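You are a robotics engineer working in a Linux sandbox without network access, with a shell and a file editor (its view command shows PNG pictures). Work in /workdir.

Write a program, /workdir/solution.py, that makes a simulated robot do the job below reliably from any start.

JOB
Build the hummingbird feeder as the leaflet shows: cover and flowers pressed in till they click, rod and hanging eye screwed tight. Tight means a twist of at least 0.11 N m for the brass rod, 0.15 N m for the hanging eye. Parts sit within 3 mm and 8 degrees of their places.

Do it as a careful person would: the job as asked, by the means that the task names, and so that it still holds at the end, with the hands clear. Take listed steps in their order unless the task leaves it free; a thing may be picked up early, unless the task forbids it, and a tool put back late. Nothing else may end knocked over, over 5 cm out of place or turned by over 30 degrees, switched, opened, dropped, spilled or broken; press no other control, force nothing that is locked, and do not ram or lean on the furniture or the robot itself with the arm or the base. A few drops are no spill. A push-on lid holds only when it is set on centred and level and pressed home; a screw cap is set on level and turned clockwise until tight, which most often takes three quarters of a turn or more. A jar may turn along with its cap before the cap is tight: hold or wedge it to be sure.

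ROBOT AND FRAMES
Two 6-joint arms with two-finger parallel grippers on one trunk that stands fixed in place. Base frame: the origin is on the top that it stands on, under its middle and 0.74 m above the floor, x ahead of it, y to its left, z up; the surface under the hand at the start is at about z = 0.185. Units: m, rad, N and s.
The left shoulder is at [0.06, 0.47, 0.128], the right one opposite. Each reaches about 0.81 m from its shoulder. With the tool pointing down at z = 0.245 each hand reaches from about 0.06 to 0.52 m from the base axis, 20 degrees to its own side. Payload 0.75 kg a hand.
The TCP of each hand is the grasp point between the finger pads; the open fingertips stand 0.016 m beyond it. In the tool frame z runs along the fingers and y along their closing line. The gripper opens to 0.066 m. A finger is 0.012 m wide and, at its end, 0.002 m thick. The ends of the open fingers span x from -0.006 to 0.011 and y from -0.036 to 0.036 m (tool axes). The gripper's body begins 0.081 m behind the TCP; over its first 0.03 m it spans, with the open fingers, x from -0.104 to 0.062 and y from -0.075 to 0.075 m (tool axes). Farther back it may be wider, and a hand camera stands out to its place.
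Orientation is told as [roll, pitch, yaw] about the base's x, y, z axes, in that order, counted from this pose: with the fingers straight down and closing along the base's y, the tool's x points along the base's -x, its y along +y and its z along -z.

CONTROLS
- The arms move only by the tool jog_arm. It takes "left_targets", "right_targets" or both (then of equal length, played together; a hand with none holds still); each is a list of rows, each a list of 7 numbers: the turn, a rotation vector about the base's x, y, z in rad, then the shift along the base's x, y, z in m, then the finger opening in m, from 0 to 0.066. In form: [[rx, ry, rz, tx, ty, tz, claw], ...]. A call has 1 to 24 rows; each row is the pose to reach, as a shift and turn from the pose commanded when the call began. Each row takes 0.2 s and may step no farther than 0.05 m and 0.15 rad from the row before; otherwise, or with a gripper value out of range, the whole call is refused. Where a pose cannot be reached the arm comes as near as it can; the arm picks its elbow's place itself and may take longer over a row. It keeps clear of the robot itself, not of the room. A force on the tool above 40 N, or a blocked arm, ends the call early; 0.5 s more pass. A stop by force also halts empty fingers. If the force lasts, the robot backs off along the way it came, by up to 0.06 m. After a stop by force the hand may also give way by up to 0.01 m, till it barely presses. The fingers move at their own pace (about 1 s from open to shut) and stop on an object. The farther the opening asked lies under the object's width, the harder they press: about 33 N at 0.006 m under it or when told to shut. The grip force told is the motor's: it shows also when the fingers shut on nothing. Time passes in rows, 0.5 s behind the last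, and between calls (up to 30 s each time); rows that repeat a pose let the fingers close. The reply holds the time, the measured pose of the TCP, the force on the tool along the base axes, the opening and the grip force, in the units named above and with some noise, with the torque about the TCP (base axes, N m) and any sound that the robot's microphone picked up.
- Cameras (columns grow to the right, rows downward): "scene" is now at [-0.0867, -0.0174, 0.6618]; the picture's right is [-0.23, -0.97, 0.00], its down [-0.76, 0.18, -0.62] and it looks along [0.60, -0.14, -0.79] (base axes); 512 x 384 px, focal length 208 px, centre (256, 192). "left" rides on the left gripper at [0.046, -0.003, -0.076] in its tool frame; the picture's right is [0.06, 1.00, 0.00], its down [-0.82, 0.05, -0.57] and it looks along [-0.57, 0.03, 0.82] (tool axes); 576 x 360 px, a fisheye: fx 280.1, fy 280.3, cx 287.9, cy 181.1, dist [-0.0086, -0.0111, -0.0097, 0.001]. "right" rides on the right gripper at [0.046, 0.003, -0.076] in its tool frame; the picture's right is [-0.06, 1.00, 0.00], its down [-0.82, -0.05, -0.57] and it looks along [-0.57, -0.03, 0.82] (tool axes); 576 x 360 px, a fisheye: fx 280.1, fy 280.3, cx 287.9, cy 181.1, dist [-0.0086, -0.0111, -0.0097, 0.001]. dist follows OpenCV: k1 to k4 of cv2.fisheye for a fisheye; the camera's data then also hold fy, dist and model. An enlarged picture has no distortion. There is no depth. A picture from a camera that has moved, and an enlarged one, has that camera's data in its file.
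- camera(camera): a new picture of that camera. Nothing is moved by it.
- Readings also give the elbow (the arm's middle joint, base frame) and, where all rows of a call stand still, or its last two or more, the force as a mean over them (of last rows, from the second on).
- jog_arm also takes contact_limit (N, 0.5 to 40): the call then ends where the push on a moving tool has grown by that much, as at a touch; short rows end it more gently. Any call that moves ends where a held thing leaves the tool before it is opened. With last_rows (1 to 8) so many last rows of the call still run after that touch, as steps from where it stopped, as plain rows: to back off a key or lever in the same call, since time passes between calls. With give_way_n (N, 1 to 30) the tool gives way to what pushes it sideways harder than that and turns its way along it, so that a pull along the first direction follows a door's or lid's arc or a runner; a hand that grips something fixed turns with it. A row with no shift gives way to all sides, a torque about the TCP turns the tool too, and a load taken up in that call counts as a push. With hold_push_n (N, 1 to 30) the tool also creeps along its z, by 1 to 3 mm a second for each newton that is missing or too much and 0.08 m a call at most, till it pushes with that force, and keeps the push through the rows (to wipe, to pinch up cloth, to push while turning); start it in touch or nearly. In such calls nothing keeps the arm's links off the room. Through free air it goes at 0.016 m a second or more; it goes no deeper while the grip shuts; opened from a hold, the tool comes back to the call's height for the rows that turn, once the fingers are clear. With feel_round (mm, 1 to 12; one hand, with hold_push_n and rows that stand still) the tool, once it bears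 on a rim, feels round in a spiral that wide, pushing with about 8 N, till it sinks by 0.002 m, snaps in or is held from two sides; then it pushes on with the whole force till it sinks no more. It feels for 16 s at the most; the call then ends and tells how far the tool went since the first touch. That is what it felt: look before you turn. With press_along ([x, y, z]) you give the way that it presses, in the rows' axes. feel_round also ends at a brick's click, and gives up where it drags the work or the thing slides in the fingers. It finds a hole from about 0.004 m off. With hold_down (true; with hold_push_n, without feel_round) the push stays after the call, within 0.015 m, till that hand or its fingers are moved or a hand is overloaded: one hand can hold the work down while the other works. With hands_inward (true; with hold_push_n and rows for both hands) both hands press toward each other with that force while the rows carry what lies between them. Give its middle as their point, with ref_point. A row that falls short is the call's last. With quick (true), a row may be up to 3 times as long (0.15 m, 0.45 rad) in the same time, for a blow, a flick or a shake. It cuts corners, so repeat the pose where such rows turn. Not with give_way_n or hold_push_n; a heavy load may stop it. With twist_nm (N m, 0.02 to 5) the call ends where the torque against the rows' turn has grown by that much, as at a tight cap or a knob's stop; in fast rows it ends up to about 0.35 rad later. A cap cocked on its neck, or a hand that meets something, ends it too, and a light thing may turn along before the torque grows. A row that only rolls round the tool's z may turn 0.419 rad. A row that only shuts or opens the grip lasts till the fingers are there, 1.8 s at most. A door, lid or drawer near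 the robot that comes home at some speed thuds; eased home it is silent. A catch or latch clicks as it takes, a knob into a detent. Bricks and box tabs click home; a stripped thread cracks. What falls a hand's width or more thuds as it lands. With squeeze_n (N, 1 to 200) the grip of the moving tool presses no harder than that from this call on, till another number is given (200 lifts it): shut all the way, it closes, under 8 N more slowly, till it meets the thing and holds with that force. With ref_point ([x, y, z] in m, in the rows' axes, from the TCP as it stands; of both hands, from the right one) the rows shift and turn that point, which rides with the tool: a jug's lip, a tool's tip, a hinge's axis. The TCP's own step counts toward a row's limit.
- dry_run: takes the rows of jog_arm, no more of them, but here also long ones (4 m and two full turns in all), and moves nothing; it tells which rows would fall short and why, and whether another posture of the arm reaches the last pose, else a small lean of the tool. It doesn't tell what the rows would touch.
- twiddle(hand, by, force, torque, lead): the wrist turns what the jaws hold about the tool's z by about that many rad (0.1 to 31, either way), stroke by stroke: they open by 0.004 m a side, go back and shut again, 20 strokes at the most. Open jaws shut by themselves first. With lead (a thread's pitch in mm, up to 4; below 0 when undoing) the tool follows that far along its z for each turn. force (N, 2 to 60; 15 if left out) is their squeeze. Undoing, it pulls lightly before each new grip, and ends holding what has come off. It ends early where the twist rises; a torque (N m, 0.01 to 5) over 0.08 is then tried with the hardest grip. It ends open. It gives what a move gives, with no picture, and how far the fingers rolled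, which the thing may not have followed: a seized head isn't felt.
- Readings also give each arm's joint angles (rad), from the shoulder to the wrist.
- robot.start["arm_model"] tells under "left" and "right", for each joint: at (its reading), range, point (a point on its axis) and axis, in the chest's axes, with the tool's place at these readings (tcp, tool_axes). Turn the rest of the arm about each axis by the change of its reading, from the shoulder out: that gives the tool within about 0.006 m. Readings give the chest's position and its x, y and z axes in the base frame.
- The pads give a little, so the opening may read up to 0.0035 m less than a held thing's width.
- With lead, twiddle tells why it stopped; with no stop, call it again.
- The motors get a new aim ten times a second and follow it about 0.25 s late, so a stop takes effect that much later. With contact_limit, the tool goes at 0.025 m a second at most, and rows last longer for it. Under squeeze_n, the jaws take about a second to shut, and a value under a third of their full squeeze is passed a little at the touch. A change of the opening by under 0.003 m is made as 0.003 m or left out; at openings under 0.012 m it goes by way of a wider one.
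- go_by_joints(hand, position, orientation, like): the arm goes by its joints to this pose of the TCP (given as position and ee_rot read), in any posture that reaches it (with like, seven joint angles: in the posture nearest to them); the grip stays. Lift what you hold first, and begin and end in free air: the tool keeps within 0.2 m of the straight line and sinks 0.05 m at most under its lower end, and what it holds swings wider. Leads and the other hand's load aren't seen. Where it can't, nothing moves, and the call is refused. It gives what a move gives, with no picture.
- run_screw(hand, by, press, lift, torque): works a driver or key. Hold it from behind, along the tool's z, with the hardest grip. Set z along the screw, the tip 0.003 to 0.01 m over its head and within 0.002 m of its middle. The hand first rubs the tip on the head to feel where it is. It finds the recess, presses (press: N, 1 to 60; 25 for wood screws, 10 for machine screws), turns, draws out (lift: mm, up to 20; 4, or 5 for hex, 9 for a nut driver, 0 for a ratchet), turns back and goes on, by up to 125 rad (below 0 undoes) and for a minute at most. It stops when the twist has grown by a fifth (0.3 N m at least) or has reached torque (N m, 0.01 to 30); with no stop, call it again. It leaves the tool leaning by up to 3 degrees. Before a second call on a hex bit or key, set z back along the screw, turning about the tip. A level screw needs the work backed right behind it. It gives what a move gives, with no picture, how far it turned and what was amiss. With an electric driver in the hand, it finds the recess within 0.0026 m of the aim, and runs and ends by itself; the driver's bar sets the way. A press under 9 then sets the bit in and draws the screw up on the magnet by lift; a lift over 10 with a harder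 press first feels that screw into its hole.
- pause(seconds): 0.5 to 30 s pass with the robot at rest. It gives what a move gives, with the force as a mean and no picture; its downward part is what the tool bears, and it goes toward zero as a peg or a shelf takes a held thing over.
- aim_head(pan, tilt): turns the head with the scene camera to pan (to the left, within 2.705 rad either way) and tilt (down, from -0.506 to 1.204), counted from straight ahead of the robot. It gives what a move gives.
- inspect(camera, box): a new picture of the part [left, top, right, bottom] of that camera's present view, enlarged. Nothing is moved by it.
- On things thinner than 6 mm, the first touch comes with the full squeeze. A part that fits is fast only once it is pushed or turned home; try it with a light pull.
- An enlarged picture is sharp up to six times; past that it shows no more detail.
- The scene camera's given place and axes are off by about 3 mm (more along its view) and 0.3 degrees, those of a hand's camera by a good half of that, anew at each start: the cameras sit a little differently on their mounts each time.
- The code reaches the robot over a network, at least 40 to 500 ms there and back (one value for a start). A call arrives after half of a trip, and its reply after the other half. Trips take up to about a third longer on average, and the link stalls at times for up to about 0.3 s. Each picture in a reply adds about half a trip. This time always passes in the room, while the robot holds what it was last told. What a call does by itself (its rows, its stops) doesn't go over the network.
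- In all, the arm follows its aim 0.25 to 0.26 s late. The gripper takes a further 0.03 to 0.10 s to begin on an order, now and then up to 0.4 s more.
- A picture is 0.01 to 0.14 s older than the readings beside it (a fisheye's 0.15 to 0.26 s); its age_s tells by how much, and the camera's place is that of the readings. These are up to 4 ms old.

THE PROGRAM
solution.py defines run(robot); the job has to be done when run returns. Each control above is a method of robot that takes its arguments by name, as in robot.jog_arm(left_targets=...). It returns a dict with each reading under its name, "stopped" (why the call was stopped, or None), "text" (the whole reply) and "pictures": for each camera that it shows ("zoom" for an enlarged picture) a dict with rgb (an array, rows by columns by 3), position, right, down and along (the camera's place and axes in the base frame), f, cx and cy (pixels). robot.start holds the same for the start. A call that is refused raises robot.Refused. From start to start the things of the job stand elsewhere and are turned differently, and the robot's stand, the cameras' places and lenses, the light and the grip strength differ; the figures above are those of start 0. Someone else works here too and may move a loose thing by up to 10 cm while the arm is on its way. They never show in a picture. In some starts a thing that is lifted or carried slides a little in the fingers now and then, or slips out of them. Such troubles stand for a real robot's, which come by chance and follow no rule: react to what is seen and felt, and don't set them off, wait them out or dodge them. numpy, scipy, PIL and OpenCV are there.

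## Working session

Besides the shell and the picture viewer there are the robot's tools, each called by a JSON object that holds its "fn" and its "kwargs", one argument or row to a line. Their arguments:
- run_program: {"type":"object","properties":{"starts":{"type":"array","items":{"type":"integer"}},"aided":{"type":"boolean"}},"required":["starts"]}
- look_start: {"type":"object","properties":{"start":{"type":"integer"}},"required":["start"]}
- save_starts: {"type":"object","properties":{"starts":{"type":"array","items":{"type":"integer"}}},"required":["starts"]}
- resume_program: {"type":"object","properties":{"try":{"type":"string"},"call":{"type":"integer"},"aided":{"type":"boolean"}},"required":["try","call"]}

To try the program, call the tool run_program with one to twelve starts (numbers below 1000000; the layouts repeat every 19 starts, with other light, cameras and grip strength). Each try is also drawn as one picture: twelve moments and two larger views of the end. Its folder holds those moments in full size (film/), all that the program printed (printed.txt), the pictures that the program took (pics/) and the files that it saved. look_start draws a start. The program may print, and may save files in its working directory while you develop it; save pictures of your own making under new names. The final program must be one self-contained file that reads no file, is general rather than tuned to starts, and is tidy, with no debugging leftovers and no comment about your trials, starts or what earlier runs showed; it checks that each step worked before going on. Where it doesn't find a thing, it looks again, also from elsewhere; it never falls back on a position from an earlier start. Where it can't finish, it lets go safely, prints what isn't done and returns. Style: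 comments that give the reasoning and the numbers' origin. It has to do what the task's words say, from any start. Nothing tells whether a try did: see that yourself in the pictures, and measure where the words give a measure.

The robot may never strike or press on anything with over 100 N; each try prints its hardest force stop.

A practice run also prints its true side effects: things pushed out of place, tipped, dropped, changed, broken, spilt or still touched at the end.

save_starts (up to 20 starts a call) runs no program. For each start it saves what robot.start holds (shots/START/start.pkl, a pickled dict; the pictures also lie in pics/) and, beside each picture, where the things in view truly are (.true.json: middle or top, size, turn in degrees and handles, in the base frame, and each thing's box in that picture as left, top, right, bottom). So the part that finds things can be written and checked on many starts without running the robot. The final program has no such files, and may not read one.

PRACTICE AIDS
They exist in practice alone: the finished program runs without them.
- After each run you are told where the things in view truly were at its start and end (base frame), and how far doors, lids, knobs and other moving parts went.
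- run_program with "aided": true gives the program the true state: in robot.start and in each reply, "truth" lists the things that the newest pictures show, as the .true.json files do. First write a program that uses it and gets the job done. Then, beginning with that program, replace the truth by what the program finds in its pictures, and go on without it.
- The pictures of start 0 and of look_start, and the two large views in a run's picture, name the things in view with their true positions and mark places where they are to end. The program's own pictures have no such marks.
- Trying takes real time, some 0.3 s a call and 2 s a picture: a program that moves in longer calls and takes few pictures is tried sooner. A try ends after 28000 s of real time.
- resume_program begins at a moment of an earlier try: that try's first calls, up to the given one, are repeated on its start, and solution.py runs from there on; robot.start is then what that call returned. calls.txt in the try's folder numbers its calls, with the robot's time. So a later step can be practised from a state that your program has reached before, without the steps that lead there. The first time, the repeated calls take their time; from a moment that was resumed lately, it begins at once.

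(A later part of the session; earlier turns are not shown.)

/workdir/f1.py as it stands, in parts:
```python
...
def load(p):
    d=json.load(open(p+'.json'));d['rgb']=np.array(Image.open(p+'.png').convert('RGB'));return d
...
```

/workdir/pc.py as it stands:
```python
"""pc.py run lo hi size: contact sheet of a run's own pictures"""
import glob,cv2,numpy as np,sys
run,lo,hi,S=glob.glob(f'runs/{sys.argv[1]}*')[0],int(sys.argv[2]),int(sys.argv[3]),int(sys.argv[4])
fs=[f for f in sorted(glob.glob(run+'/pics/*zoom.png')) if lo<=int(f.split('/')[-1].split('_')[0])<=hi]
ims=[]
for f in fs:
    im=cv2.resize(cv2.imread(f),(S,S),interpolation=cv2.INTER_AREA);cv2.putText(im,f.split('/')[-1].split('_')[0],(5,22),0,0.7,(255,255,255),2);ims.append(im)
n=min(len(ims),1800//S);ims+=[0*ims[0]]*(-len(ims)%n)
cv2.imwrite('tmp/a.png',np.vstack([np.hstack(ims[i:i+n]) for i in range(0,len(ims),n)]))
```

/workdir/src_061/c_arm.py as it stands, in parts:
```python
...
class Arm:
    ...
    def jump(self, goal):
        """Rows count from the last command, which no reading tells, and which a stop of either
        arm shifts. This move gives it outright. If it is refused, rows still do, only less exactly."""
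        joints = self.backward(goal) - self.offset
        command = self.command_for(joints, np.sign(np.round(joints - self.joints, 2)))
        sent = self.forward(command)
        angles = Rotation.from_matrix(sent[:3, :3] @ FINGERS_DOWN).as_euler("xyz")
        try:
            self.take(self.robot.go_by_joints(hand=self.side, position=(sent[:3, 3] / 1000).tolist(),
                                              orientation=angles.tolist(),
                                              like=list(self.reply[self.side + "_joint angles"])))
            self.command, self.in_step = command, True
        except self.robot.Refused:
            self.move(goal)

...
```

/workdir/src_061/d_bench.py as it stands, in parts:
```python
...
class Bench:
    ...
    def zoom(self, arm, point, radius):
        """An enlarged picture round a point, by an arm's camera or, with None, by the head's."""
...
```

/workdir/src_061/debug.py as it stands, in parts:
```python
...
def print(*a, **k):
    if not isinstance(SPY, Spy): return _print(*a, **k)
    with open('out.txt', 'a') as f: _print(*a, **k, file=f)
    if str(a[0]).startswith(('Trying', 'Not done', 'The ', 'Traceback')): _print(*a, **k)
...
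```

```bash
cd /workdir && sed -n 1010,1400p solution.py
```

```text
    def aim_head(self, point):
        way = point - camera_pose(self.head)[:3, 3]
        self.robot.aim_head(pan=0.0, tilt=float(min(np.arctan2(-way[2], way[0]), 1.2)))
        self.head = self.robot.camera(camera="scene")["pictures"]["scene"]

    def find_middle(self):
        """The red parts show even in the wide picture, and tell how far ahead the work lies."""
        self.aim_head(np.array([350.0, 0, 0]))
        picture = Picture(self.head, None, [])
        camera, rays = picture.pose, picture.rays(np.argwhere(colour_mask(picture.rgb, "red").T))
        rays = rays[rays[:, 2] < -1]
        spots = camera[:3, 3] + rays * ((15 - camera[2, 3]) / rays[:, 2:])
        spots = spots[(abs(spots[:, 0] - 300) < 450) & (abs(spots[:, 1]) < 550)]
        if not len(spots):
            raise Trouble("no red part is in view")
        self.middle = np.array([np.median(spots[:, 0]) + 70, 0, 0])
        self.aim_head(self.middle)

    def find_leaflet(self):
        """It stands just behind the parts. Where it is out of the head's view, it is out of the elbows' way."""
        self.near_edge = min([self.middle[0] - 60] + [part.place[0] for part in self.known]) - 120
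        guesses = [spun(pose((self.near_edge - 115, 0, 0)), angle) for angle in ticks(0.13, 0.03, 3)]
        sight = locate(LEAFLET, Picture(self.head, None, []), guesses, 160, (100, 0.1, 0.001))
        if sight.match > LIKELY_GROUP:
            for arm in self.arms:
                arm.board = carry(sight.pose, BOARD[:, :3])

    def in_line(self, sight):
        """Whether a small part shows just where a known one does, whose edges it may be made of."""
        eye = sight.picture.pose[:3, 3]
        ray = unit(carry(sight.pose, sight.shape.middle) - eye)
        return any(norm(np.cross(carry(other.pose, UP * z) - eye, ray)) < other.shape.radius + 6
                   for other in self.known if max(other.shape.radius, sight.shape.radius) < 50
                   for z in np.linspace(0, other.shape.height, 9))

    def search(self, views, fallen=False):
        """Seeks the missing parts in these pictures, each given with the square that it covers."""
        for part in sorted(self.missing, key=lambda part: -part.shape.size):
            alike = [other for other in self.missing if other.shape is part.shape]
            if alike[:1] != [part]:
                continue
            shape, others, sights = self.whole(part), [(other.shape, other.pose) for other in self.known], []
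            floor = TRAY - min([0] + [other.local[2, 3] for other in self.parts if other.base is part])
            for picture, middle, reach in views:
                squares, doubt = [(middle, reach, floor)], None
                if fallen and part.shape in FALLEN:
                    # A small part may have lodged on a wide one, and then leans by some degrees more.
                    doubt = 5, 10, 0.2
                    squares += [(place[:3, 3], 80, place[2, 3] + LEDGES[other])
                                for other, place in others if other in LEDGES]
                for middle, reach, height in squares:
                    # Spins count from the old heading, so that a flower stays in its own port.
                    guesses = resting(part.shape, fallen, height, heading_of(part.pose))
                    sights += scan(shape, picture, middle, reach, guesses, others, doubt)
            for sight in sorted(sights, key=lambda s: -s.match * s.shown ** 0.2):
                if alike and sight.match > SURE and sight.shown > 0.5 and not self.in_line(sight):
                    alike[-1].pose = at_rest(part.shape, sight.pose)
                    self.missing.remove(alike.pop())

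    def search_by_head(self):
        if self.missing:
            spots = [self.middle + (0, y, 0) for y in (-270, 0, 270)]
            views = [(self.zoom(None, spot, 210), spot, 250) for spot in spots]
            self.search(views)

    def free_arm(self, place):
        return min(self.arms, key=lambda arm: (bool(arm.held), arm.distance_to(place)))

    def look_again(self, part):
        """A part may have stayed where it was, and only have shown badly from one side."""
        self.missing.remove(part)
        try:
            found = self.view(self.free_arm(part.place), part).match > SURE
        except Trouble:
            found = False
        if not found:
            self.missing.append(part)

    def search_by_hands(self):
        """Small parts, and fallen ones, show better from near by. The fingers leave a strip of about
        200 mm in view, so the hands sweep the table in strips, from where the part was lost on."""
        strips = [self.middle + (0, y, 0) for y in (220, 380, 540, 70, -70, -220, -380, -540)]
        while self.missing and strips:
            if self.missing[0].seen:
                strips.sort(key=lambda strip: abs(strip[1] - self.missing[0].place[1]))
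            strip = strips.pop(0)
            arm = self.free_arm(strip)
            self.park(self.other(arm))
            try:
                self.face(arm, strip + (20, 0, 0), 320)
            except Trouble:
                continue
            views = [(self.zoom(arm, spot, 135), spot, 80) for spot in (strip + (90, 0, 0), strip - (90, 0, 0))]
            self.search(views)
            self.search(views, fallen=True)
        if self.missing:
            raise Trouble("can't find the " + ", ".join(part.shape.name for part in self.missing))

    # ---- Moving ----

    def clearance(self, arm, tools, width, gripped=None, floor=TRAY):
        """The least gap, over these poses, between all things and the gripper with its load. With
        a gripped part, the gripper alone counts, and that part doesn't."""
        part = gripped or arm.held
        load = [other for other in self.parts if part and part in (other, other.base)]
        blocks = gripper_blocks(width)
        if not gripped:
            blocks += [Block(carry(arm.grip @ inverse(part.pose) @ other.pose, other.shape.hull)) for other in load]
        corners = np.vstack([block.corners for block in blocks])
        points = np.vstack([self.pole] + [carry(other.pose, other.shape.points) for other in self.known
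                                          if other is not gripped and (gripped or other not in load)])
        # A part that is missing may stand anywhere.
        floor += max((other.shape.height for other in self.missing), default=0)
        head, least = camera_pose(self.head)[:3, 3], 1e3
        for tool in tools:
            local = carry(inverse(tool), points)
            x, y, z = carry(tool, corners).T
            # The leaflet stands under the head's line of sight to the near edge of the parts.
            leaflet = x - self.near_edge - (head[0] - self.near_edge) * z / head[2]
            # From 600 mm to the side on, there may be a top at z = 185 with dishes on it.
            walls = np.r_[leaflet[z < 290], 600 - abs(y[z < 240])]
            least = min(least, z.min() - floor, walls.min(initial=1e3), *(block.gap(local) for block in blocks))
        return least

    def travel(self, arm, goal, speed=170.0):
        """Goes up, across and down, no higher than it takes to pass 15 mm clear of everything."""
        start = arm.tool
        for height in min(start[2, 3], goal[2, 3]) + np.arange(0, 330, 15):
            ends = [arm.within_reach(shifted(end, UP * max(0, height - end[2, 3]))) for end in (start, goal)]
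            across = np.linspace(*(arm.backward(end) for end in ends), 16)
            if self.clearance(arm, map(arm.forward, across), max(arm.width, arm.opening)) > 15:
                break
        else:
            raise Trouble(f"the {arm.side} arm has no free way")
        arm.follow(arm.line(start, ends[0], speed) + arm.swing(*ends, speed) + arm.line(ends[1], goal, speed))
        arm.jump(goal)

    def park(self, arm):
        """Out of the head's view and of the other arm's way."""
        place = arm.shoulder * (1, 0.96, 0) + (270, 0, 260)
        if norm(arm.tool[:3, 3] - place) > 40:
            self.travel(arm, pose(place, tool_axes(arm.heading_to(place), 0.2)), 220)

    def face(self, arm, point, distance, part=None):
        """Takes a hand's camera to where it has a point in the open space before the fingers.
        Each new attempt at a step looks from another side."""
        sides = np.roll((0, 0.5, -0.5, 1.0, -1.0), -self.attempt)
        for further, aside, tilt in itertools.product((0, 40, 80, 140), sides, (0, 0.2, 0.4, 0.6, 0.8, 1.0)):
            axes = tool_axes(arm.heading_to(point) + aside, tilt)
            # 30 degrees off the tool's z, the point is about in the middle of the picture.
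            tool = pose(point - axes @ (arm.mount[:3, 3] + (distance + further) * np.array([-0.5, 0, 0.866])), axes)
            if arm.reaches(tool) and self.clearance(arm, [tool], OPEN) > 22:
                arm.opening = OPEN
                return self.travel(arm, tool)
        raise Trouble(f"the {arm.side} hand can't get near enough to look", part)

    def view(self, arm, part):
        if part in self.missing:
            raise Trouble(f"the {part.shape.name} hasn't been found")
        self.park(self.other(arm))
        self.face(arm, part.middle, max(140, 2.7 * part.shape.size), part)
        return self.look(arm, part, 25, afresh=True)

    # ---- Gripping ----

    def crowding(self, arm, part, place, hold):
        """A cost for fingers that come near other things, shut on the part or opened from it."""
        tools, width = [place @ hold, shifted(place @ hold, UP * 20)], HOLDS[part.shape][0]
        gap = min(self.clearance(arm, tools, min(opening, OPEN), part, min(TRAY, lowest(part.shape, place)))
                  for opening in (width, width + 16))
        # A plan keeps 1 mm more, as the part is never gripped just as planned.
        return 0.1 * max(0, 6 - gap) if gap > (0.5 if arm.held else 1.5) else np.inf

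    def placing(self, arm, part, seat, hold, rise):
        """The best spin of a seat for this hold, and its cost. It must be reached from above too."""
        options, best, spare = [], (np.inf, None), 0.7 if arm.held else 1.0
        for angle in np.arange(0, 360, 10) * DEG:
            tool = spun(seat, angle) @ hold
            if tool[2, 2] < -0.4 and arm.reaches(tool, spare) and arm.reaches(shifted(tool, UP * rise), spare / 2):
                # With one of the cover's ports toward the arm, the boss hides neither of the others.
                ports = 1 + np.cos(3 * (heading_of(spun(seat, angle)) - arm.heading_to(seat[:3, 3])))
                options.append((arm.strain(tool) + 0.5 * ports * (part.shape is COVER), angle))
        for cost, angle in sorted(options):
            if cost < best[0]:
                best = min(best, (cost + self.crowding(arm, part, spun(seat, angle), hold), angle), key=lambda b: b[0])
        return best

    def plan_hold(self, arm, part, place, seat, rise):
        """The easiest hold with which the part can be taken from the place and put on the seat, or None.
        The fingers come down from above, so they had best close on a level line."""
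        options = [(cost + arm.strain(tool) + 2 * abs(tool[2, 1]), hold) for cost, hold in holds(part.shape)
                   if (tool := place @ hold)[2, 2] < -0.4 and abs(tool[2, 1]) < 0.4 and arm.reaches(tool)]
        best = np.inf, None
        for cost, hold in sorted(options, key=lambda option: option[0]):
            if cost < best[0]:
                cost += self.crowding(arm, part, place, hold)
            if cost < best[0]:
                best = min(best, (cost + self.placing(arm, part, seat, hold, rise)[0], hold), key=lambda b: b[0])
        return best[1]

    def grasp(self, arm, part, hold):
        self.travel(arm, shifted(part.pose @ hold, UP * 30))
        self.look(arm, part, 8)
        arm.opening = min(HOLDS[part.shape][0] + 16, OPEN)
        arm.move(shifted(part.pose @ hold, UP * 24), 30)
        arm.move(shifted(part.pose @ hold, UP), 40)
        arm.settle(part.pose @ hold)
        arm.grip, arm.source = inverse(arm.tool) @ part.pose, part.pose
        arm.shut()
        if not shut_on(arm, part):
            raise Trouble(f"the fingers didn't shut on the {part.shape.name}", part)
        arm.held = part
        arm.move(arm.within_reach(shifted(arm.tool, UP * 30)), 50)
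        self.check_grip(arm)

    def check_grip(self, arm, picture=None):
        """Measures how the part sits in the fingers now. It may have swung about the pads, or slid."""
        part = arm.held
        picture = picture or self.zoom(arm, carry(arm.tool @ arm.grip, part.shape.middle), 1.2 * part.shape.size + 12)
        part.pose = picture.tool @ arm.grip
        # Where few edges show, a free fit wanders. Only a clearly better one proves a move.
        best = fit(self.whole(part), picture, part.pose, (0.003, 0.003, 1e-4), self.others(part))
        moved = [shifted(picture.tool @ turned(arm.grip, np.array(swing) * DEG, 12 * UP), -UP * slide)
                 for swing in (RING_SWINGS if part.shape is RING else SWINGS) for slide in SLIDES]
        for guesses, reach, doubt in ((moved[:1], 4, (4, 4, 0.04)), (moved, 8, (4, 3, 0.03))):
            sight = self.sight_of(part, picture, reach, doubt, guesses=guesses)
            best = sight if sight.match > best.match + 0.05 else best
            if best.match > GOOD:
                break
        part.pose = self.expect(part, best).pose
        arm.grip = arm.mount @ best.local
        # Where a nut slips away, the fingers catch the ring or the shaft above it, which then swings.
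        if not shut_on(arm, part):
            raise Trouble(f"the {part.shape.name} has slid off its hold")

    def release(self, arm):
        arm.held.pose, arm.held = at_rest(arm.held.shape, arm.tool @ arm.grip), None
        arm.relax(arm.width + 16)


# ----------------------------------------------------------------------------------------------
# The job, in the leaflet's order.
# ----------------------------------------------------------------------------------------------

# Where the parts' feet end up: ring and cover in the basin's frame, the others in the cover's.
SEATS = {RING: (0, 0, 6.7), COVER: (0, 0, 28), ROD: (0, 0, 30), MOAT: (0, 0, 99.7), EYE: (0, 0, 125.7)}
FLOWER_SEATS = [(x, y, 4.5) for x, y in PORTS]
# How far above its seat a part first meets what it goes onto or into.
MEETS = {RING: 30, COVER: 25, FLOWER: 9.5, ROD: 7, MOAT: 26, EYE: 7.8}
HOVER = 19
# After a miss the aim is varied (tool's x, y): first along the camera's view, where it sees worst.
# The steps are about what a bore's chamfer takes up; every second attempt at a step doubles them.
ASIDE = 1.2 * np.array([(0, 0, 0), (1, 0, 0), (-1, 0, 0), (0, 1, 0), (0, -1, 0)])
PITCH = 1.0
ATTEMPTS = 8
# How far above its seat a nut rests on the start of its thread.
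THREADS = {ROD: 6.2, EYE: 3.9}
# What the task calls tight, and 0.05 N m more for the wrist's friction. The pads slip at about 0.27 N m.
TWISTS = {ROD: 0.16, EYE: 0.20}


class Job(Bench):
    def __init__(self, robot):
        super().__init__(robot)
        self.basin, self.ring, self.cover = self.parts[:3]
        self.rooms = {}
        self.done = 0

    def steps(self):
        rod, eye = self.part(ROD), self.part(EYE)
        return [("find the parts", self.find_parts), ("calibrate the arms", self.calibrate),
                ("put on the perch ring", self.put_ring), ("press on the cover", self.press_cover),
                *(("press in a flower", lambda seat=seat: self.press_flower(seat)) for seat in FLOWER_SEATS),
                ("set the rod on", lambda: self.start_thread(rod)), ("screw the rod tight", lambda: self.screw(rod)),
                ("put on the moat cup", self.put_moat),
                ("set the eye on", lambda: self.start_thread(eye)), ("screw the eye tight", lambda: self.screw(eye))]

    def work(self):
        for name, step in self.steps()[self.done:]:
            trouble = None
            for self.attempt in range(ATTEMPTS):
                try:
                    if trouble:
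                        self.recover(getattr(trouble, "lost", None))
                    step()
                    break
                except Exception as error:  # Whatever it is, the hands must get clear and let go.
                    print(f"Trying to {name}: {error}.")
                    trouble = error
            else:
                return
            self.done += 1

    # ---- Getting ready ----

    def find_parts(self):
        for arm in self.arms:
            # Straight up first: a hand may begin low over a side table.
            arm.jump(shifted(arm.tool, UP * max(10, 290 - arm.tool[2, 3])))
            self.park(arm)
        self.find_middle()
        self.search_by_head()
        self.find_leaflet()

    def calibrate(self):
        for part in (self.ring, self.cover):
            arm = self.arm_for(part.place)
            if min(self.view(arm, part).match, self.look(arm, part, 5).match) < GOOD and self.attempt < 2:
                raise Trouble(f"the {part.shape.name} doesn't show clearly")
            self.rooms[part.shape] = part.place
        self.search_by_hands()
        # Both arms work on the basin. Between ring and cover the table is free and in good reach.
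        # The trays leave 40 mm to spare there; half of that goes to the arm with more to do.
        x, y, _ = (self.ring.place + self.cover.place) / 2
        y = np.clip(y + 20 * np.sign(self.cover.place[1] - y), self.basin.place[1] - 25, self.basin.place[1] + 25)
        self.rooms[BASIN] = np.array([x - 25, y, 0])

    def arm_for(self, place, part=None):
        """The nearer arm, unless the other holds the part already."""
        return min(self.arms, key=lambda arm: (not part or arm.held is not part, arm.distance_to(place)))

    def busy(self, but):
        return any(arm.held not in (None, but) for arm in self.arms)

    def draw_basin_near(self):
        arm, spot = self.arm_for(self.basin.place, self.basin), self.rooms[BASIN]
        farthest, best = (max(arm.distance_to(place) for arm in self.arms) for place in (self.basin.place, spot))
        wanted = arm.held or lean_of(self.basin.pose) > 2 * DEG or farthest > max(best + 25, 550)
        if wanted and not self.busy(self.basin):
            self.set_aside(arm, self.basin, pose(spot))

    def move_feeder(self, toward, reach):
        """Takes the feeder to where the ring or the cover lay, if it stands beyond this reach of the
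        arm there, and gives that arm. From the other tray it is handed over by way of the middle."""
        room, feeder = self.rooms[toward], self.cover
        arm = self.arm_for(room)
        if self.busy(feeder):
            return arm
        if self.other(arm).held or arm.distance_to(feeder.place) > arm.distance_to(self.rooms[BASIN]) + 60:
            self.stand_feeder(self.other(arm), self.rooms[BASIN])
        far = arm.distance_to(feeder.place) > max(reach, arm.distance_to(room) + 40)
        if arm.held or far or lean_of(feeder.pose) > 2 * DEG:
            self.stand_feeder(arm, room)
        return arm

    def strays(self, room, gap=0):
        """The loose small parts that the feeder would land on there, or that lie fallen within a gap of it."""
        return [part for part in self.known if part.shape in FALLEN and not part.base
                and norm((part.middle - room)[:2]) - RING.radius
                < (part.shape.size + gap if lean_of(part.pose) > 0.1 else part.shape.radius + 3)]

    def stand_feeder(self, arm, room):
        """Strays are stood elsewhere first. For a fallen one, the tilted hand needs about 100 mm."""
        for _ in range(6):
            if arm.held or not self.strays(room, 100):
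                return self.set_aside(arm, self.cover, pose(room + SEATS[COVER]))
            part = self.strays(room, 100)[0]
            self.view(self.arm_for(part.place), part)
            if part in self.strays(room, 100):
                self.turn_up(self.arm_for(part.place), part)
        raise Trouble("there is no room for the feeder")

    def make_way(self, part):
        """If the feeder may be what keeps the hands from a small part, it changes between tray and middle."""
        tray = self.rooms[COVER if part.shape is FLOWER else RING]
        room = max(tray, self.rooms[BASIN], key=lambda room: norm(room - self.cover.place))
        if part in self.strays(self.cover.place, 100) and not self.strays(room):
            self.set_aside(self.arm_for(tray), self.cover, pose(room + SEATS[COVER]))

    def ready_to_screw(self):
        """Screwing takes an upright hand, which reaches less far. So the feeder goes onto the rod's tray."""
        return self.move_feeder(RING, 0)

    # ---- Carrying ----

    def take(self, arm, part, seat, rise):
        """Picks a part up so that it can be put on the seat."""
        for _ in range(5):
            if arm.held is part:
                return
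            self.view(arm, part)
            # A part that lies flat goes to its seat only with the hand laid low, and then inexactly.
            hold = self.plan_hold(arm, part, part.pose, seat, rise) if lean_of(part.pose) < 70 * DEG else None
            if hold is None:
                self.turn_up(arm, part)
            else:
                self.grasp(arm, part, hold)
        raise Trouble(f"the {part.shape.name} won't lie so that it can be taken")

    def turn_up(self, arm, part):
        """Stands a small part on a free spot. If no hold allows that, as when it is upside down,
```

```bash
cd /workdir && sed -n 1400,1770p solution.py
```

```text
        """Stands a small part on a free spot. If no hold allows that, as when it is upside down,
        it is first laid there so that one does."""
        shape = part.shape
        # The trays are 230 mm wide, so 190 mm out from their middles the table is bare.
        beside = [self.rooms[wide] * (1, 1, 0) + (0, 190 * np.sign(self.rooms[wide][1]), 0) for wide in (RING, COVER)]
        spots = [spot for spot in (*beside, *self.rooms.values(), np.r_[part.middle[:2], lowest(shape, part.pose)])
                 if all(norm((other.middle - spot)[:2]) > other.shape.radius + shape.size
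                        for other in self.known if other is not part)]
        ways = [(0, 0)] + [(90, aside) for aside in (135, -135, 90, -90, 180, 45, -45, 0)]
        for (lean, aside), spot in itertools.product(ways if shape in FALLEN else (), spots):
            place = laid(shape, arm.heading_to(spot) + aside * DEG, lean, spot)
            # It must do for a part that has rolled by half the step between two holds, too.
            onward = not lean or all(self.plan_hold(arm, part, spun(place, roll), pose(spot), 30) is not None
                                     for roll in (0, 7.5 * DEG))
            if onward and (hold := self.plan_hold(arm, part, part.pose, place, 30)) is not None:
                self.grasp(arm, part, hold)
                return self.set_aside(arm, part, place)
        self.make_way(part)
        raise Trouble(f"the {arm.side} hand has no way to hold the {shape.name}")

    def set_aside(self, arm, part, place):
        self.take(arm, part, place, 30)
        self.put_down(arm, spun(place, self.placing(arm, part, place, inverse(arm.grip), 30)[1] or 0))
        self.look(arm, part, 8, afresh=True)

    def put_down(self, arm, place):
        self.travel(arm, shifted(place, UP * 25) @ inverse(arm.grip), 120)
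        self.check_grip(arm)
        self.let_down(arm, place)

    def let_down(self, arm, place):
        """Heights are some mm off from one posture to another, so the hand sinks on till it is held up."""
        arm.move(place @ inverse(arm.grip), 30, touching=True)
        for _ in range(2):
            before = arm.tool[2, 3]
            arm.dip(6)
            if before - arm.tool[2, 3] < 3:
                break
        self.release(arm)
        self.back_off(arm)

    def back_off(self, arm, by=40):
        arm.move(arm.within_reach(shifted(arm.tool, UP * by)), 60)

    def bring(self, arm, target, seat, aside, blind=None):
        """Lines the held part up over its seat, and sinks it 5 mm past where it meets the work.
        That last stretch is an arc about the shoulder, so it starts from the same arc."""
        part, meets = arm.held, UP * MEETS[arm.held.shape]
        spin = self.placing(arm, part, target.pose @ pose(seat), inverse(arm.grip), meets[2] + HOVER)[1]
        if spin is None:
            raise Trouble(f"the {arm.side} hand can't reach the {part.shape.name}'s seat")

        def hover():
            joints = arm.backward(spun(target.pose @ pose(seat + meets), spin) @ inverse(arm.grip))
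            joints[1] += HOVER / arm.rates(joints)[2, 1]
            return arm.forward(joints)

        for _ in range(3):
            if norm(difference(arm.tool, hover())[0][:2]) > 15 or not arm.in_step:
                self.travel(arm, hover())
            else:
                arm.move(hover(), 40)
            middle = (carry(arm.tool @ arm.grip, part.shape.middle) + carry(target.pose, seat)) / 2
            picture = self.zoom(arm, middle, 1.1 * part.shape.size)
            self.check_grip(arm, picture)
            if blind:
                blind()
            else:
                target.pose = upright(self.measure(target, picture, 20, (15, 4, 0.02)).pose)
            # What is left must be little enough for the wrist to make up without much lean.
            shift, vector = difference(arm.tool, hover())
            if norm(shift[:2]) < 4.5 and shift[2] < 7 and norm(vector[:2]) < 2 * DEG:
                break
        arm.aim(arm.grip[:3, 3] - aside * (1 + self.attempt % 2), carry(target.pose, seat + meets), 0.35)
        arm.dip(5 - self.lacking(arm, target, seat + meets)[2])

    def lacking(self, arm, target, seat):
        """The way from the held part's foot to a seat."""
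        return carry(target.pose, seat) - (arm.tool @ arm.grip)[:3, 3]

    def lower(self, arm, target, seat):
        """Lowers the held part till it is nearly seated, or held up. A step of 9 mm can't press
        with more than about 9 N."""
        while (way := self.lacking(arm, target, seat))[2] < -2.5:
            step, before = min(-way[2], 9), arm.tool[2, 3]
            arc = arm.rates(arm.joints)[:3, 1]
            if way[2] > -24 and norm(way - arc * way[2] / arc[2]) < 2:
                arm.dip(step)
            else:
                arm.move(shifted(arm.tool, (*way[:2], -step)), 20, touching=True)
            if before - arm.tool[2, 3] < 0.3 * step and way[2] < -5:
                arm.wiggle()
            if before - arm.tool[2, 3] < 0.3 * step:
                break

    def insert(self, arm, target, seat, blind=None):
        """Gets the held part down on its seat. Where it is held up, it is lined up afresh."""
        arm.clicked = False
        for aside in ASIDE:
            self.bring(arm, target, seat, aside, blind)
            self.lower(arm, target, seat)
            # A part that is held up may have slid or swung in the fingers instead of stopping them.
            self.check_grip(arm)
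            lacking = self.lacking(arm, target, seat)[2]
            if lacking > -5:
                return
            arm.relax()
            self.back_off(arm, MEETS[arm.held.shape] + HOVER + lacking)
        raise Trouble(f"the {arm.held.shape.name} doesn't go down", target)

    def check_seat(self, arm, part, target, seat):
        """Measures a part and what it sits on in one picture."""
        picture = self.zoom(arm, part.middle, 1.1 * part.shape.size)
        part.pose = self.measure(part, picture, 6, (4, 4, 0.03)).pose
        base = self.measure(target, picture, 6, (4, 4, 0.01)).pose
        local = inverse(base) @ part.pose
        if norm(local[:3, 3] - seat) > 3 or lean_of(local) > 5 * DEG:
            raise Trouble(f"the {part.shape.name} isn't on its seat")
        target.pose = upright(base)

    # ---- Assembling ----

    def put_loosely(self, arm, part, target):
        seat = SEATS[part.shape]
        if not arm.held and norm(part.place - carry(target.pose, seat)) < 15:
            self.view(arm, part)
        if arm.held or norm(part.place - carry(target.pose, seat)) > 5:
            self.take(arm, part, target.pose @ pose(seat), MEETS[part.shape] + HOVER)
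            self.insert(arm, target, seat)
            self.release(arm)
            self.back_off(arm, 30)
        self.check_seat(arm, part, target, seat)
        part.ride(target, seat, part.shape is MOAT)

    def put_ring(self):
        self.draw_basin_near()
        self.put_loosely(self.arm_for(self.rooms[RING]), self.ring, self.basin)

    def put_moat(self):
        self.put_loosely(self.ready_to_screw(), self.part(MOAT), self.cover)

    def press_home(self, arm, part):
        """Push fits take up to 25 N, and the reading may hold 10 N of friction besides."""
        arm.press(36)
        arm.relax()
        if not arm.clicked:
            raise Trouble(f"the {part.shape.name} didn't click")

    def press_cover(self):
        """The cover hides the basin from the hand that holds it. So that hand measures the basin
        first, and the head sees that the ring round it has stayed since."""
        arm, seat = self.arm_for(self.rooms[COVER]), SEATS[COVER]
        if arm.held is self.cover or norm((self.cover.place - self.basin.place)[:2]) < 180:
            self.set_aside(arm, self.cover, pose(self.rooms[COVER]))
        self.draw_basin_near()
        self.view(arm, self.basin)
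        self.look(arm, self.basin, 5)

        def ring_by_head():
            # Held to its height, so that both fits are off by the same.
            return self.measure(self.ring, self.zoom(None, self.ring.middle, 130), 20, (15, 0.02, 0.0002)).pose[:2, 3]

        def check_basin():
            if norm(ring_by_head() - before) > 2:
                raise Trouble("the basin has been moved", self.basin)

        before = ring_by_head()
        self.take(arm, self.cover, self.basin.pose @ pose(seat), 45)
        self.insert(arm, self.basin, seat, check_basin)
        self.press_home(arm, self.cover)
        self.release(arm)
        self.back_off(arm, 30)
        self.rooms[BASIN] = self.basin.place
        for part in (self.ring, self.basin):
            part.ride(self.cover, (0, 0, SEATS.get(part.shape, (0, 0, 0))[2] - seat[2]))

    def press_flower(self, seat):
        loose = [part for part in self.parts if part.shape is FLOWER and not part.base]
        # The far ports lie 24 mm farther than the middle, and from 630 mm on the hand has to lie low.
        arm = self.move_feeder(COVER, 600)
        if not arm.held and (len(loose) == 3 or self.attempt):
            # The cover's round boss may have rolled in the fingers, and a held flower hides its port.
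            self.view(arm, self.cover)
        # One that stands in this port without having clicked goes first, a fallen one last.
        port = self.cover.pose @ pose(seat)
        flower = arm.held or min(loose, key=lambda part: (norm(part.place - port[:3, 3]) > 15,
                                                          round(lean_of(part.pose), 1), part.place[1]))
        self.take(arm, flower, port, 28)
        self.insert(arm, self.cover, seat)
        self.release(arm)
        if not arm.clicked:
            # A pinch can slide off the petals under the push, so the shut fingers' ends press on the
            # flower's middle, 20 mm above its foot. A tilted hand meets it with their lower corner.
            corner, top = (2 - np.clip(30 * arm.tool[2, 0], -4.5, 4.5), 0, 16), carry(flower.pose, UP * 20)
            arm.move(shifted(arm.tool, top + UP * 13 - carry(arm.tool, corner)), 40)
            arm.shut()
            arm.aim(corner, top, 0.6)
            arm.dip(carry(arm.tool, corner)[2] - top[2])
            self.press_home(arm, flower)
        self.back_off(arm, 30)
        flower.ride(self.cover, seat, fast=True)

    def caught(self, arm):
        """A light pull. If the thread has caught the held nut, the feeder comes along."""
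        before, height = self.cover.pose, arm.tool[2, 3]
        arm.dip(-11, touching=False)
        risen = arm.tool[2, 3] - height
        self.cover.pose = shifted(before, UP * risen / 2)
        picture = self.zoom(arm, (arm.tool @ arm.grip)[:3, 3] - UP * 20, 60)
        sight = self.sight_of(self.cover, picture, 8, (4, 6, 0.02))
        self.cover.pose = before
        if self.expect(self.cover, sight).pose[2, 3] - before[2, 3] < risen / 2:
            return False
        arm.dip(risen + 1)
        return True

    def start_thread(self, part):
        arm, seat = self.ready_to_screw(), SEATS[part.shape]
        start = seat + UP * THREADS[part.shape]
        if not arm.held and norm(part.place - carry(self.cover.pose, start)) < 4:
            return part.ride(self.cover, start)
        self.take(arm, part, self.cover.pose @ pose(seat), 28)
        for aside in ASIDE:
            self.bring(arm, self.cover, seat, aside)
            arm.dip(max(1, 4 - self.lacking(arm, self.cover, start)[2]))
            arm.twist(arm.grip[:3, 3], 0.5, 5)
            if self.caught(arm):
                self.release(arm)
                return part.ride(self.cover, start)
        raise Trouble(f"the thread doesn't catch the {part.shape.name}")

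    def turn_nut(self, arm, part, end, force):
        """One stroke. Tells whether the nut is tight: the twist rose, and at once rose again or rolled
        the nut out of the fingers, which takes more still. That drags the feeder, so the second try is short."""
        stops = 0
        while stops == 1 or stops == 0 and arm.joints[5] < end - 0.15:
            arm.bear(force)
            before = arm.joints[5]
            to = min(before + 0.45, HIGHEST[5]) if stops else end
            stopped = arm.roll(to, 0.1, PITCH, twist_nm=TWISTS[part.shape]) or ""
            by = arm.joints[5] - before
            part.local = shifted(spun(part.local, -by), -UP * PITCH * by / (2 * np.pi))
            part.local[2, 3] = max(part.local[2, 3], SEATS[part.shape][2])
            rose = "torque" in stopped
            if not shut_on(arm, part):
                if rose or stops:
                    return True
                raise Trouble(f"the {part.shape.name} has left the fingers")
            if stopped and not rose:
                raise Trouble(f"the {arm.side} arm was stopped: {stopped}")
            stops = stops + 1 if rose else 0
        return stops == 2

    def find_spin(self, arm, part):
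        """After a slip the eye's ring may stand otherwise than the fingers left it. Its place is kept,
        as the count of turns tells its height better than a picture does."""
        self.face(arm, part.middle, 140)
        picture = self.zoom(arm, part.middle, 60)
        sight = self.sight_of(part, picture, 20, (10, 4, 0.02), guesses=spins(part.shape, part.pose))
        if sight.match > LIKELY:
            part.pose = pose(part.place, upright(sight.pose)[:3, :3])

    def screw(self, part):
        """Turns a nut with the wrist, stroke by stroke, bearing down so that the feeder stays put."""
        if not part.base:
            self.start_thread(part)
        arm, seat = self.ready_to_screw(), SEATS[part.shape]
        if self.attempt and part.shape is EYE:
            self.find_spin(arm, part)
        height = HOLDS[part.shape][1] + 16
        # The eye's ring must pass between the fingers, so it is gripped anew each half turn.
        end, stroke = (1.6, np.pi) if part.shape is EYE else (2.55, 5.3)
        axis, force = part.place, 15
        for count in range(20):
            angle = end - stroke
            if part.shape is EYE:
                angle = (arm.heading_to(axis) - heading_of(part.pose) + 2.8) % np.pi - 2.8
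            axes, arm.opening = tool_axes(arm.heading_to(axis) - angle, 0), 46
            if count:
                arm.roll(angle)
            else:
                tool = pose(part.place + UP * (height + 5), axes)
                if norm(arm.tool[:3, 3] - tool[:3, 3]) > 25 or arm.tool[2, 2] > -0.95:
                    self.travel(arm, tool)
                arm.follow(arm.swing(arm.tool, tool, 40))
            # The feeder may have turned along, but the nut stands as the fingers left it.
            spin, before = part.pose[:3, :3], self.cover.pose
            picture = self.zoom(arm, part.place, 60)
            self.cover.pose = upright(self.measure(self.cover, picture, 12, (8, 3, 0.01), any_spin=True).pose)
            part.pose = pose(part.place, spin)
            if norm(difference(before, self.cover.pose)[1]) > 10 * DEG:
                force = min(force + 4, 27)
            # The fingers draw the feeder back to one axis; following it would let it wander off.
            if norm((part.place - axis)[:2]) > 3.5:
                axis = part.place
            arm.settle(pose((*axis[:2], part.place[2] + height), axes))
            arm.shut()
            if not shut_on(arm, part):
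                loose = part.local[2, 3] > seat[2] + THREADS[part.shape] - 0.4
                raise Trouble(f"the fingers didn't shut on the {part.shape.name}", part if loose else self.cover)
            tight = self.turn_nut(arm, part, end, force)
            # The hand has slid down a little: onto the rod's top, or into the moat cup.
            arm.relax(32)
            arm.move(shifted(arm.tool, UP * max(3, part.place[2] + height + 4 - arm.tool[2, 3])), 30)
            if not arm.in_step:
                arm.jump(shifted(arm.tool, UP * 2))
            if tight and part.local[2, 3] > seat[2] + 1.5:
                raise Trouble(f"the {part.shape.name} binds before it is down")
            if tight:
                return part.ride(self.cover, seat, fast=part.shape is ROD)
        raise Trouble(f"the {part.shape.name} doesn't get tight")

    # ---- Troubles ----

    def get_clear(self, arm, keep):
        """Takes a hand away from the work. What it holds waits over where it came from, if it may
        be kept and still sits well in the fingers; else it is put back there."""
        arm.relax()
        part = arm.held
        # Empty fingers read 0, and on the eye's 4.3 mm wire they read at least 0.8.
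        if part and arm.width < 0.7:
            arm.held = None
            self.lose(part)
        if not arm.held:
            arm.relax(max(arm.width + 16, 46))
        if arm.tool[2, 3] < 240:
            self.back_off(arm)
        if arm.held:
            self.travel(arm, shifted(arm.source, UP * 30) @ inverse(arm.grip), 120)
            try:
                self.check_grip(arm)
            except Trouble:
                keep = False
            if keep:
                return
            self.let_down(arm, arm.source)
            self.lose(part)
        self.park(arm)

    def lose(self, part):
        while part.base and (part.fast or part.shape is BASIN):
            part = part.base
        part.local, part.base = part.pose, None
        if part not in self.missing and all(arm.held is not part for arm in self.arms):
            self.missing.append(part)

    def recover(self, lost):
        for arm in self.arms:
            self.get_clear(arm, keep=self.attempt < 3 and not self.missing)
        if lost:
            self.lose(lost)
        if self.middle is not None:
            self.search_by_head()
            for part in [part for part in self.missing if part.seen]:
                self.look_again(part)
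            self.search_by_hands()

    def finish(self):
        for arm in self.arms:
            try:
                self.get_clear(arm, keep=False)
            except Exception as error:
                print(f"The {arm.side} hand can't get clear: {error}.")
        left = [name for name, _ in self.steps()[self.done:]]
        print("Not done: " + "; ".join(left) + "." if left else "The feeder is built.")


def run(robot):
    job = Job(robot)
    job.work()
    job.finish()
```

```bash
cd /workdir && ls runs/061_start213/pics | sed 's/\..*//' | uniq | tr '\n' ' '; echo; sed -n '150,330p' runs/061_start213/calls.txt | awk '{printf "%s:%s:%s ", $1,$2,$4}' | sed 's/jog_arm/j/g; s/go_by_joints/G/g; s/inspect/I/g'; ls runs/061_start213/film
```

```text
000_left 000_right 000_scene 010_scene 012_scene 013_zoom 014_zoom 015_zoom 019_zoom 020_zoom 027_zoom 028_zoom 035_zoom 038_zoom 045_zoom 049_zoom 059_zoom 062_zoom 068_zoom 069_zoom 071_zoom 074_zoom 078_zoom 084_zoom 087_zoom 088_zoom 099_zoom 113_zoom 116_zoom 119_zoom 127_zoom 131_zoom 138_zoom 155_zoom 159_zoom 165_zoom 169_zoom 179_zoom 183_zoom 192_zoom 210_zoom 213_zoom 222_zoom 223_zoom 224_zoom 228_zoom 231_zoom 232_zoom 236_zoom 240_zoom 244_zoom 279_zoom 283_zoom 287_zoom 363_zoom 364_zoom 365_zoom 369_zoom 370_zoom 374_zoom 378_zoom 382_zoom 408_zoom 411_zoom 415_zoom 464_zoom 465_zoom 466_zoom 469_zoom 472_zoom 475_zoom 480_zoom 542_zoom 543_zoom 544_zoom 549_zoom 550_zoom 553_zoom 557_zoom 560_zoom 600_zoom 601_zoom 602_zoom 607_zoom 608_zoom 611_zoom 615_zoom 619_zoom 
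150:264.7:j 151:268.9:j 152:269.2:I 153:271.3:j 154:272.8:j 155:274.1:j 156:274.4:I 157:276.6:j 158:277.8:j 159:279.0:j 160:280.2:j 161:281.5:j 162:283.7:j 163:285.1:j 164:285.5:I 165:288.0:j 166:289.6:j 167:291.6:j 168:292.9:j 169:294.1:j 170:295.7:j 171:297.1:j 172:298.6:j 173:300.0:j 174:301.5:j 175:302.9:j 176:304.5:j 177:306.1:j 178:309.2:j 179:310.3:G 180:310.6:I 181:314.0:j 182:315.1:G 183:315.4:I 184:318.0:j 185:320.1:j 186:321.9:j 187:324.8:j 188:325.8:G 189:327.4:j 190:329.6:j 191:329.9:I 192:330.4:I 193:330.8:I 194:346.8:j 195:347.8:G 196:348.1:I 197:352.1:j 198:353.1:G 199:353.5:I 200:353.9:I 201:364.7:j 202:365.8:G 203:366.1:I 204:370.1:j 205:371.6:j 206:371.9:I 207:376.9:j 208:378.5:j 209:378.8:I 210:381.3:j 211:383.3:j 212:384.9:j 213:386.4:j 214:387.6:j 215:388.8:j 216:390.0:j 217:391.2:j 218:392.5:j 219:394.7:j 220:395.9:j 221:397.1:j 222:398.4:j 223:399.6:j 224:400.8:j 225:403.9:j 226:405.1:j 227:406.3:j 228:407.5:j 229:408.9:j 230:410.0:j 231:412.5:j 232:414.1:j 233:416.1:j 234:417.9:j 235:421.4:j 236:422.5:G 237:424.1:j 238:426.1:j 239:430.2:j 240:431.3:G 241:431.6:I 242:435.6:j 243:437.2:j 244:437.5:I 245:442.3:j 246:444.6:j 247:444.9:I 248:446.4:j 249:447.4:j 250:448.4:j 251:449.4:j 252:450.5:j 253:451.5:j 254:452.6:j 255:453.6:j 256:454.6:j 257:455.8:j 258:457.1:j 259:458.3:j 260:459.5:j 261:460.5:j 262:462.3:j 263:463.6:j 264:464.8:j 265:466.2:j 266:467.6:j 267:473.1:j 268:474.3:j 269:475.5:j 270:476.8:j 271:478.0:j 272:479.2:j 273:481.0:j 274:483.0:j 275:484.8:j 276:486.6:j 277:489.1:j 278:490.1:j 279:491.1:j 280:492.2:j 281:494.2:j 282:498.6:j 283:499.9:j 284:500.9:j 285:502.0:j 286:503.4:j 287:504.4:j 288:505.4:j 289:508.2:j 290:510.8:j 291:512.5:j 292:513.9:j 293:515.3:j 294:517.2:j 295:518.5:j 296:519.8:j 297:521.1:j 298:522.4:j 299:523.5:j 300:524.7:j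 301:530.1:j 302:531.2:j 303:535.4:j 304:540.4:j 305:541.4:j 306:542.5:j 307:548.1:j 308:550.1:j 309:552.2:j 310:553.8:j 311:555.9:j 312:557.9:j 313:563.6:j 314:565.4:j 315:566.8:G 316:568.4:j 317:570.4:j 318:570.8:I 319:571.3:I 320:571.8:I 321:587.2:j 322:589.4:j 323:590.5:G 324:590.8:I 325:591.3:I 326:602.4:j 327:603.5:G 328:603.8:I 329:607.8:j 330:609.3:j 00_0s.png
01_58s.png
02_96s.png
03_143s.png
04_202s.png
05_278s.png
06_347s.png
07_478s.png
08_669s.png
09_832s.png
10_972s.png
11_1100s.png
```

```bash
cd /workdir && python3 pc.py 061_start213 200 420 300 && python3 - <<'E'
import json,glob,numpy as np
np.set_printoptions(suppress=True,precision=2,linewidth=200)
for f in sorted(glob.glob('runs/061_start213/pics/*zoom.json')):
    n=int(f.split('/')[-1][:3])
    if n>=200:
        d=json.load(open(f));print(n,np.array(d['position'])*1000,np.array(d['along']),np.array(d['right']),round(d['f']))
E
```

```text
210 [146.5 401.2 175.7] [ 0.48 -0.34 -0.81] [0.58 0.81 0.01] 812
213 [188.1 380.6 138. ] [ 0.31 -0.5  -0.81] [0.86 0.52 0.01] 520
222 [-104.1    0.   642.1] [ 0.36  0.   -0.93] [ 0. -1.  0.] 604
223 [-104.1    0.   642.1] [ 0.36  0.   -0.93] [ 0. -1.  0.] 630
224 [-104.1    0.   642.1] [ 0.36  0.   -0.93] [ 0. -1.  0.] 604
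228 [124.9 359.5 173.2] [ 0.58 -0.09 -0.81] [ 0.14  0.99 -0.01] 810
231 [-24.3 468.5 276.4] [ 0.48 -0.3  -0.83] [ 0.5   0.86 -0.03] 702
232 [-24.3 468.4 276.5] [ 0.48 -0.3  -0.83] [ 0.5   0.86 -0.03] 472
236 [103.8  78.5 218. ] [ 0.41 -0.41 -0.81] [ 0.7   0.71 -0.  ] 467
240 [ 76.9 359.8 146.1] [ 0.5  -0.32 -0.81] [ 0.53  0.85 -0.01] 595
244 [162.7 319.8 151.4] [-0.13  0.02 -0.99] [-0.29  0.96  0.06] 619
279 [204.5  99.  213.5] [-0.1  -0.58 -0.81] [ 0.98 -0.21  0.04] 449
283 [132.5 397.1 134.3] [ 0.03 -0.6  -0.8 ] [ 1.   -0.01  0.04] 588
287 [107.2 410.2 132.3] [ 0.22 -0.55 -0.8 ] [ 0.92  0.4  -0.02] 634
363 [-104.1    0.   642.1] [ 0.36  0.   -0.93] [ 0. -1.  0.] 604
364 [-104.1    0.   642.1] [ 0.36  0.   -0.93] [ 0. -1.  0.] 630
365 [-104.1    0.   642.1] [ 0.36  0.   -0.93] [ 0. -1.  0.] 604
369 [-56.1 387.5 275.7] [ 0.55 -0.   -0.84] [-0.01  1.   -0.01] 712
370 [-56.1 387.5 275.5] [ 0.55 -0.   -0.84] [-0.01  1.   -0.01] 499
374 [ 85.3  29.6 207.7] [ 0.54 -0.15 -0.83] [ 0.24  0.97 -0.02] 422
378 [ 59.9 325.7 145.8] [ 0.57 -0.04 -0.82] [ 0.03  1.   -0.03] 606
382 [162.1 333.6 165.2] [-0.15 -0.06 -0.99] [-0.67  0.74  0.05] 691
408 [256.2  76.1 199.2] [-0.35 -0.46 -0.82] [ 0.78 -0.62  0.01] 429
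411 [ 98.5 393.3 128.7] [ 0.3  -0.51 -0.8 ] [0.87 0.5  0.  ] 566
415 [102.6 386.7 136. ] [ 0.33 -0.37 -0.87] [ 0.67  0.74 -0.07] 573
464 [-104.1    0.   642.1] [ 0.36  0.   -0.93] [ 0. -1.  0.] 604
465 [-104.1    0.   642.1] [ 0.36  0.   -0.93] [ 0. -1.  0.] 630
466 [-104.1    0.   642.1] [ 0.36  0.   -0.93] [ 0. -1.  0.] 604
469 [107.1 396.1 128.5] [ 0.34 -0.5  -0.8 ] [0.84 0.54 0.03] 529
472 [165.5  93.5 197.1] [ 0.22 -0.56 -0.8 ] [0.95 0.32 0.03] 364
475 [105.4 394.8 128.7] [ 0.34 -0.5  -0.8 ] [0.84 0.54 0.03] 533
480 [104.1 407.9 126.3] [ 0.42 -0.47 -0.78] [0.84 0.52 0.14] 535
542 [-104.1    0.   642.1] [ 0.36  0.   -0.93] [ 0. -1.  0.] 604
543 [-104.1    0.   642.1] [ 0.36  0.   -0.93] [ 0. -1.  0.] 630
544 [-104.1    0.   642.1] [ 0.36  0.   -0.93] [ 0. -1.  0.] 604
549 [-40.1 455.  276.4] [ 0.48 -0.27 -0.83] [ 0.44  0.9  -0.04] 703
550 [-40.1 455.  276.3] [ 0.48 -0.27 -0.83] [ 0.44  0.9  -0.04] 490
553 [121.4  64.7 193.1] [ 0.44 -0.4  -0.81] [ 0.65  0.76 -0.02] 364
557 [ 81.8 356.1 139.8] [ 0.52 -0.29 -0.8 ] [ 0.47  0.88 -0.02] 519
560 [112.6 337.1 142.5] [ 0.36 -0.04 -0.93] [ 0.06  1.   -0.02] 517
600 [-104.1    0.   642.1] [ 0.36  0.   -0.93] [ 0. -1.  0.] 604
601 [-104.1    0.   642.1] [ 0.36  0.   -0.93] [ 0. -1.  0.] 630
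602 [-104.1    0.   642.1] [ 0.36  0.   -0.93] [ 0. -1.  0.] 604
607 [116.3 551.  271.8] [ 0.05 -0.55 -0.83] [ 0.99  0.11 -0.01] 622
608 [116.3 551.  271.7] [ 0.05 -0.55 -0.83] [ 0.99  0.11 -0.01] 541
611 [218.8  98.8 189.3] [-0.07 -0.55 -0.83] [ 0.99 -0.15  0.02] 375
615 [ 74.7 328.  139.8] [ 0.58 -0.06 -0.81] [0.15 0.99 0.03] 519
619 [154.1 299.4 144.1] [-0.04  0.43 -0.9 ] [-0.92  0.34  0.2 ] 576
```

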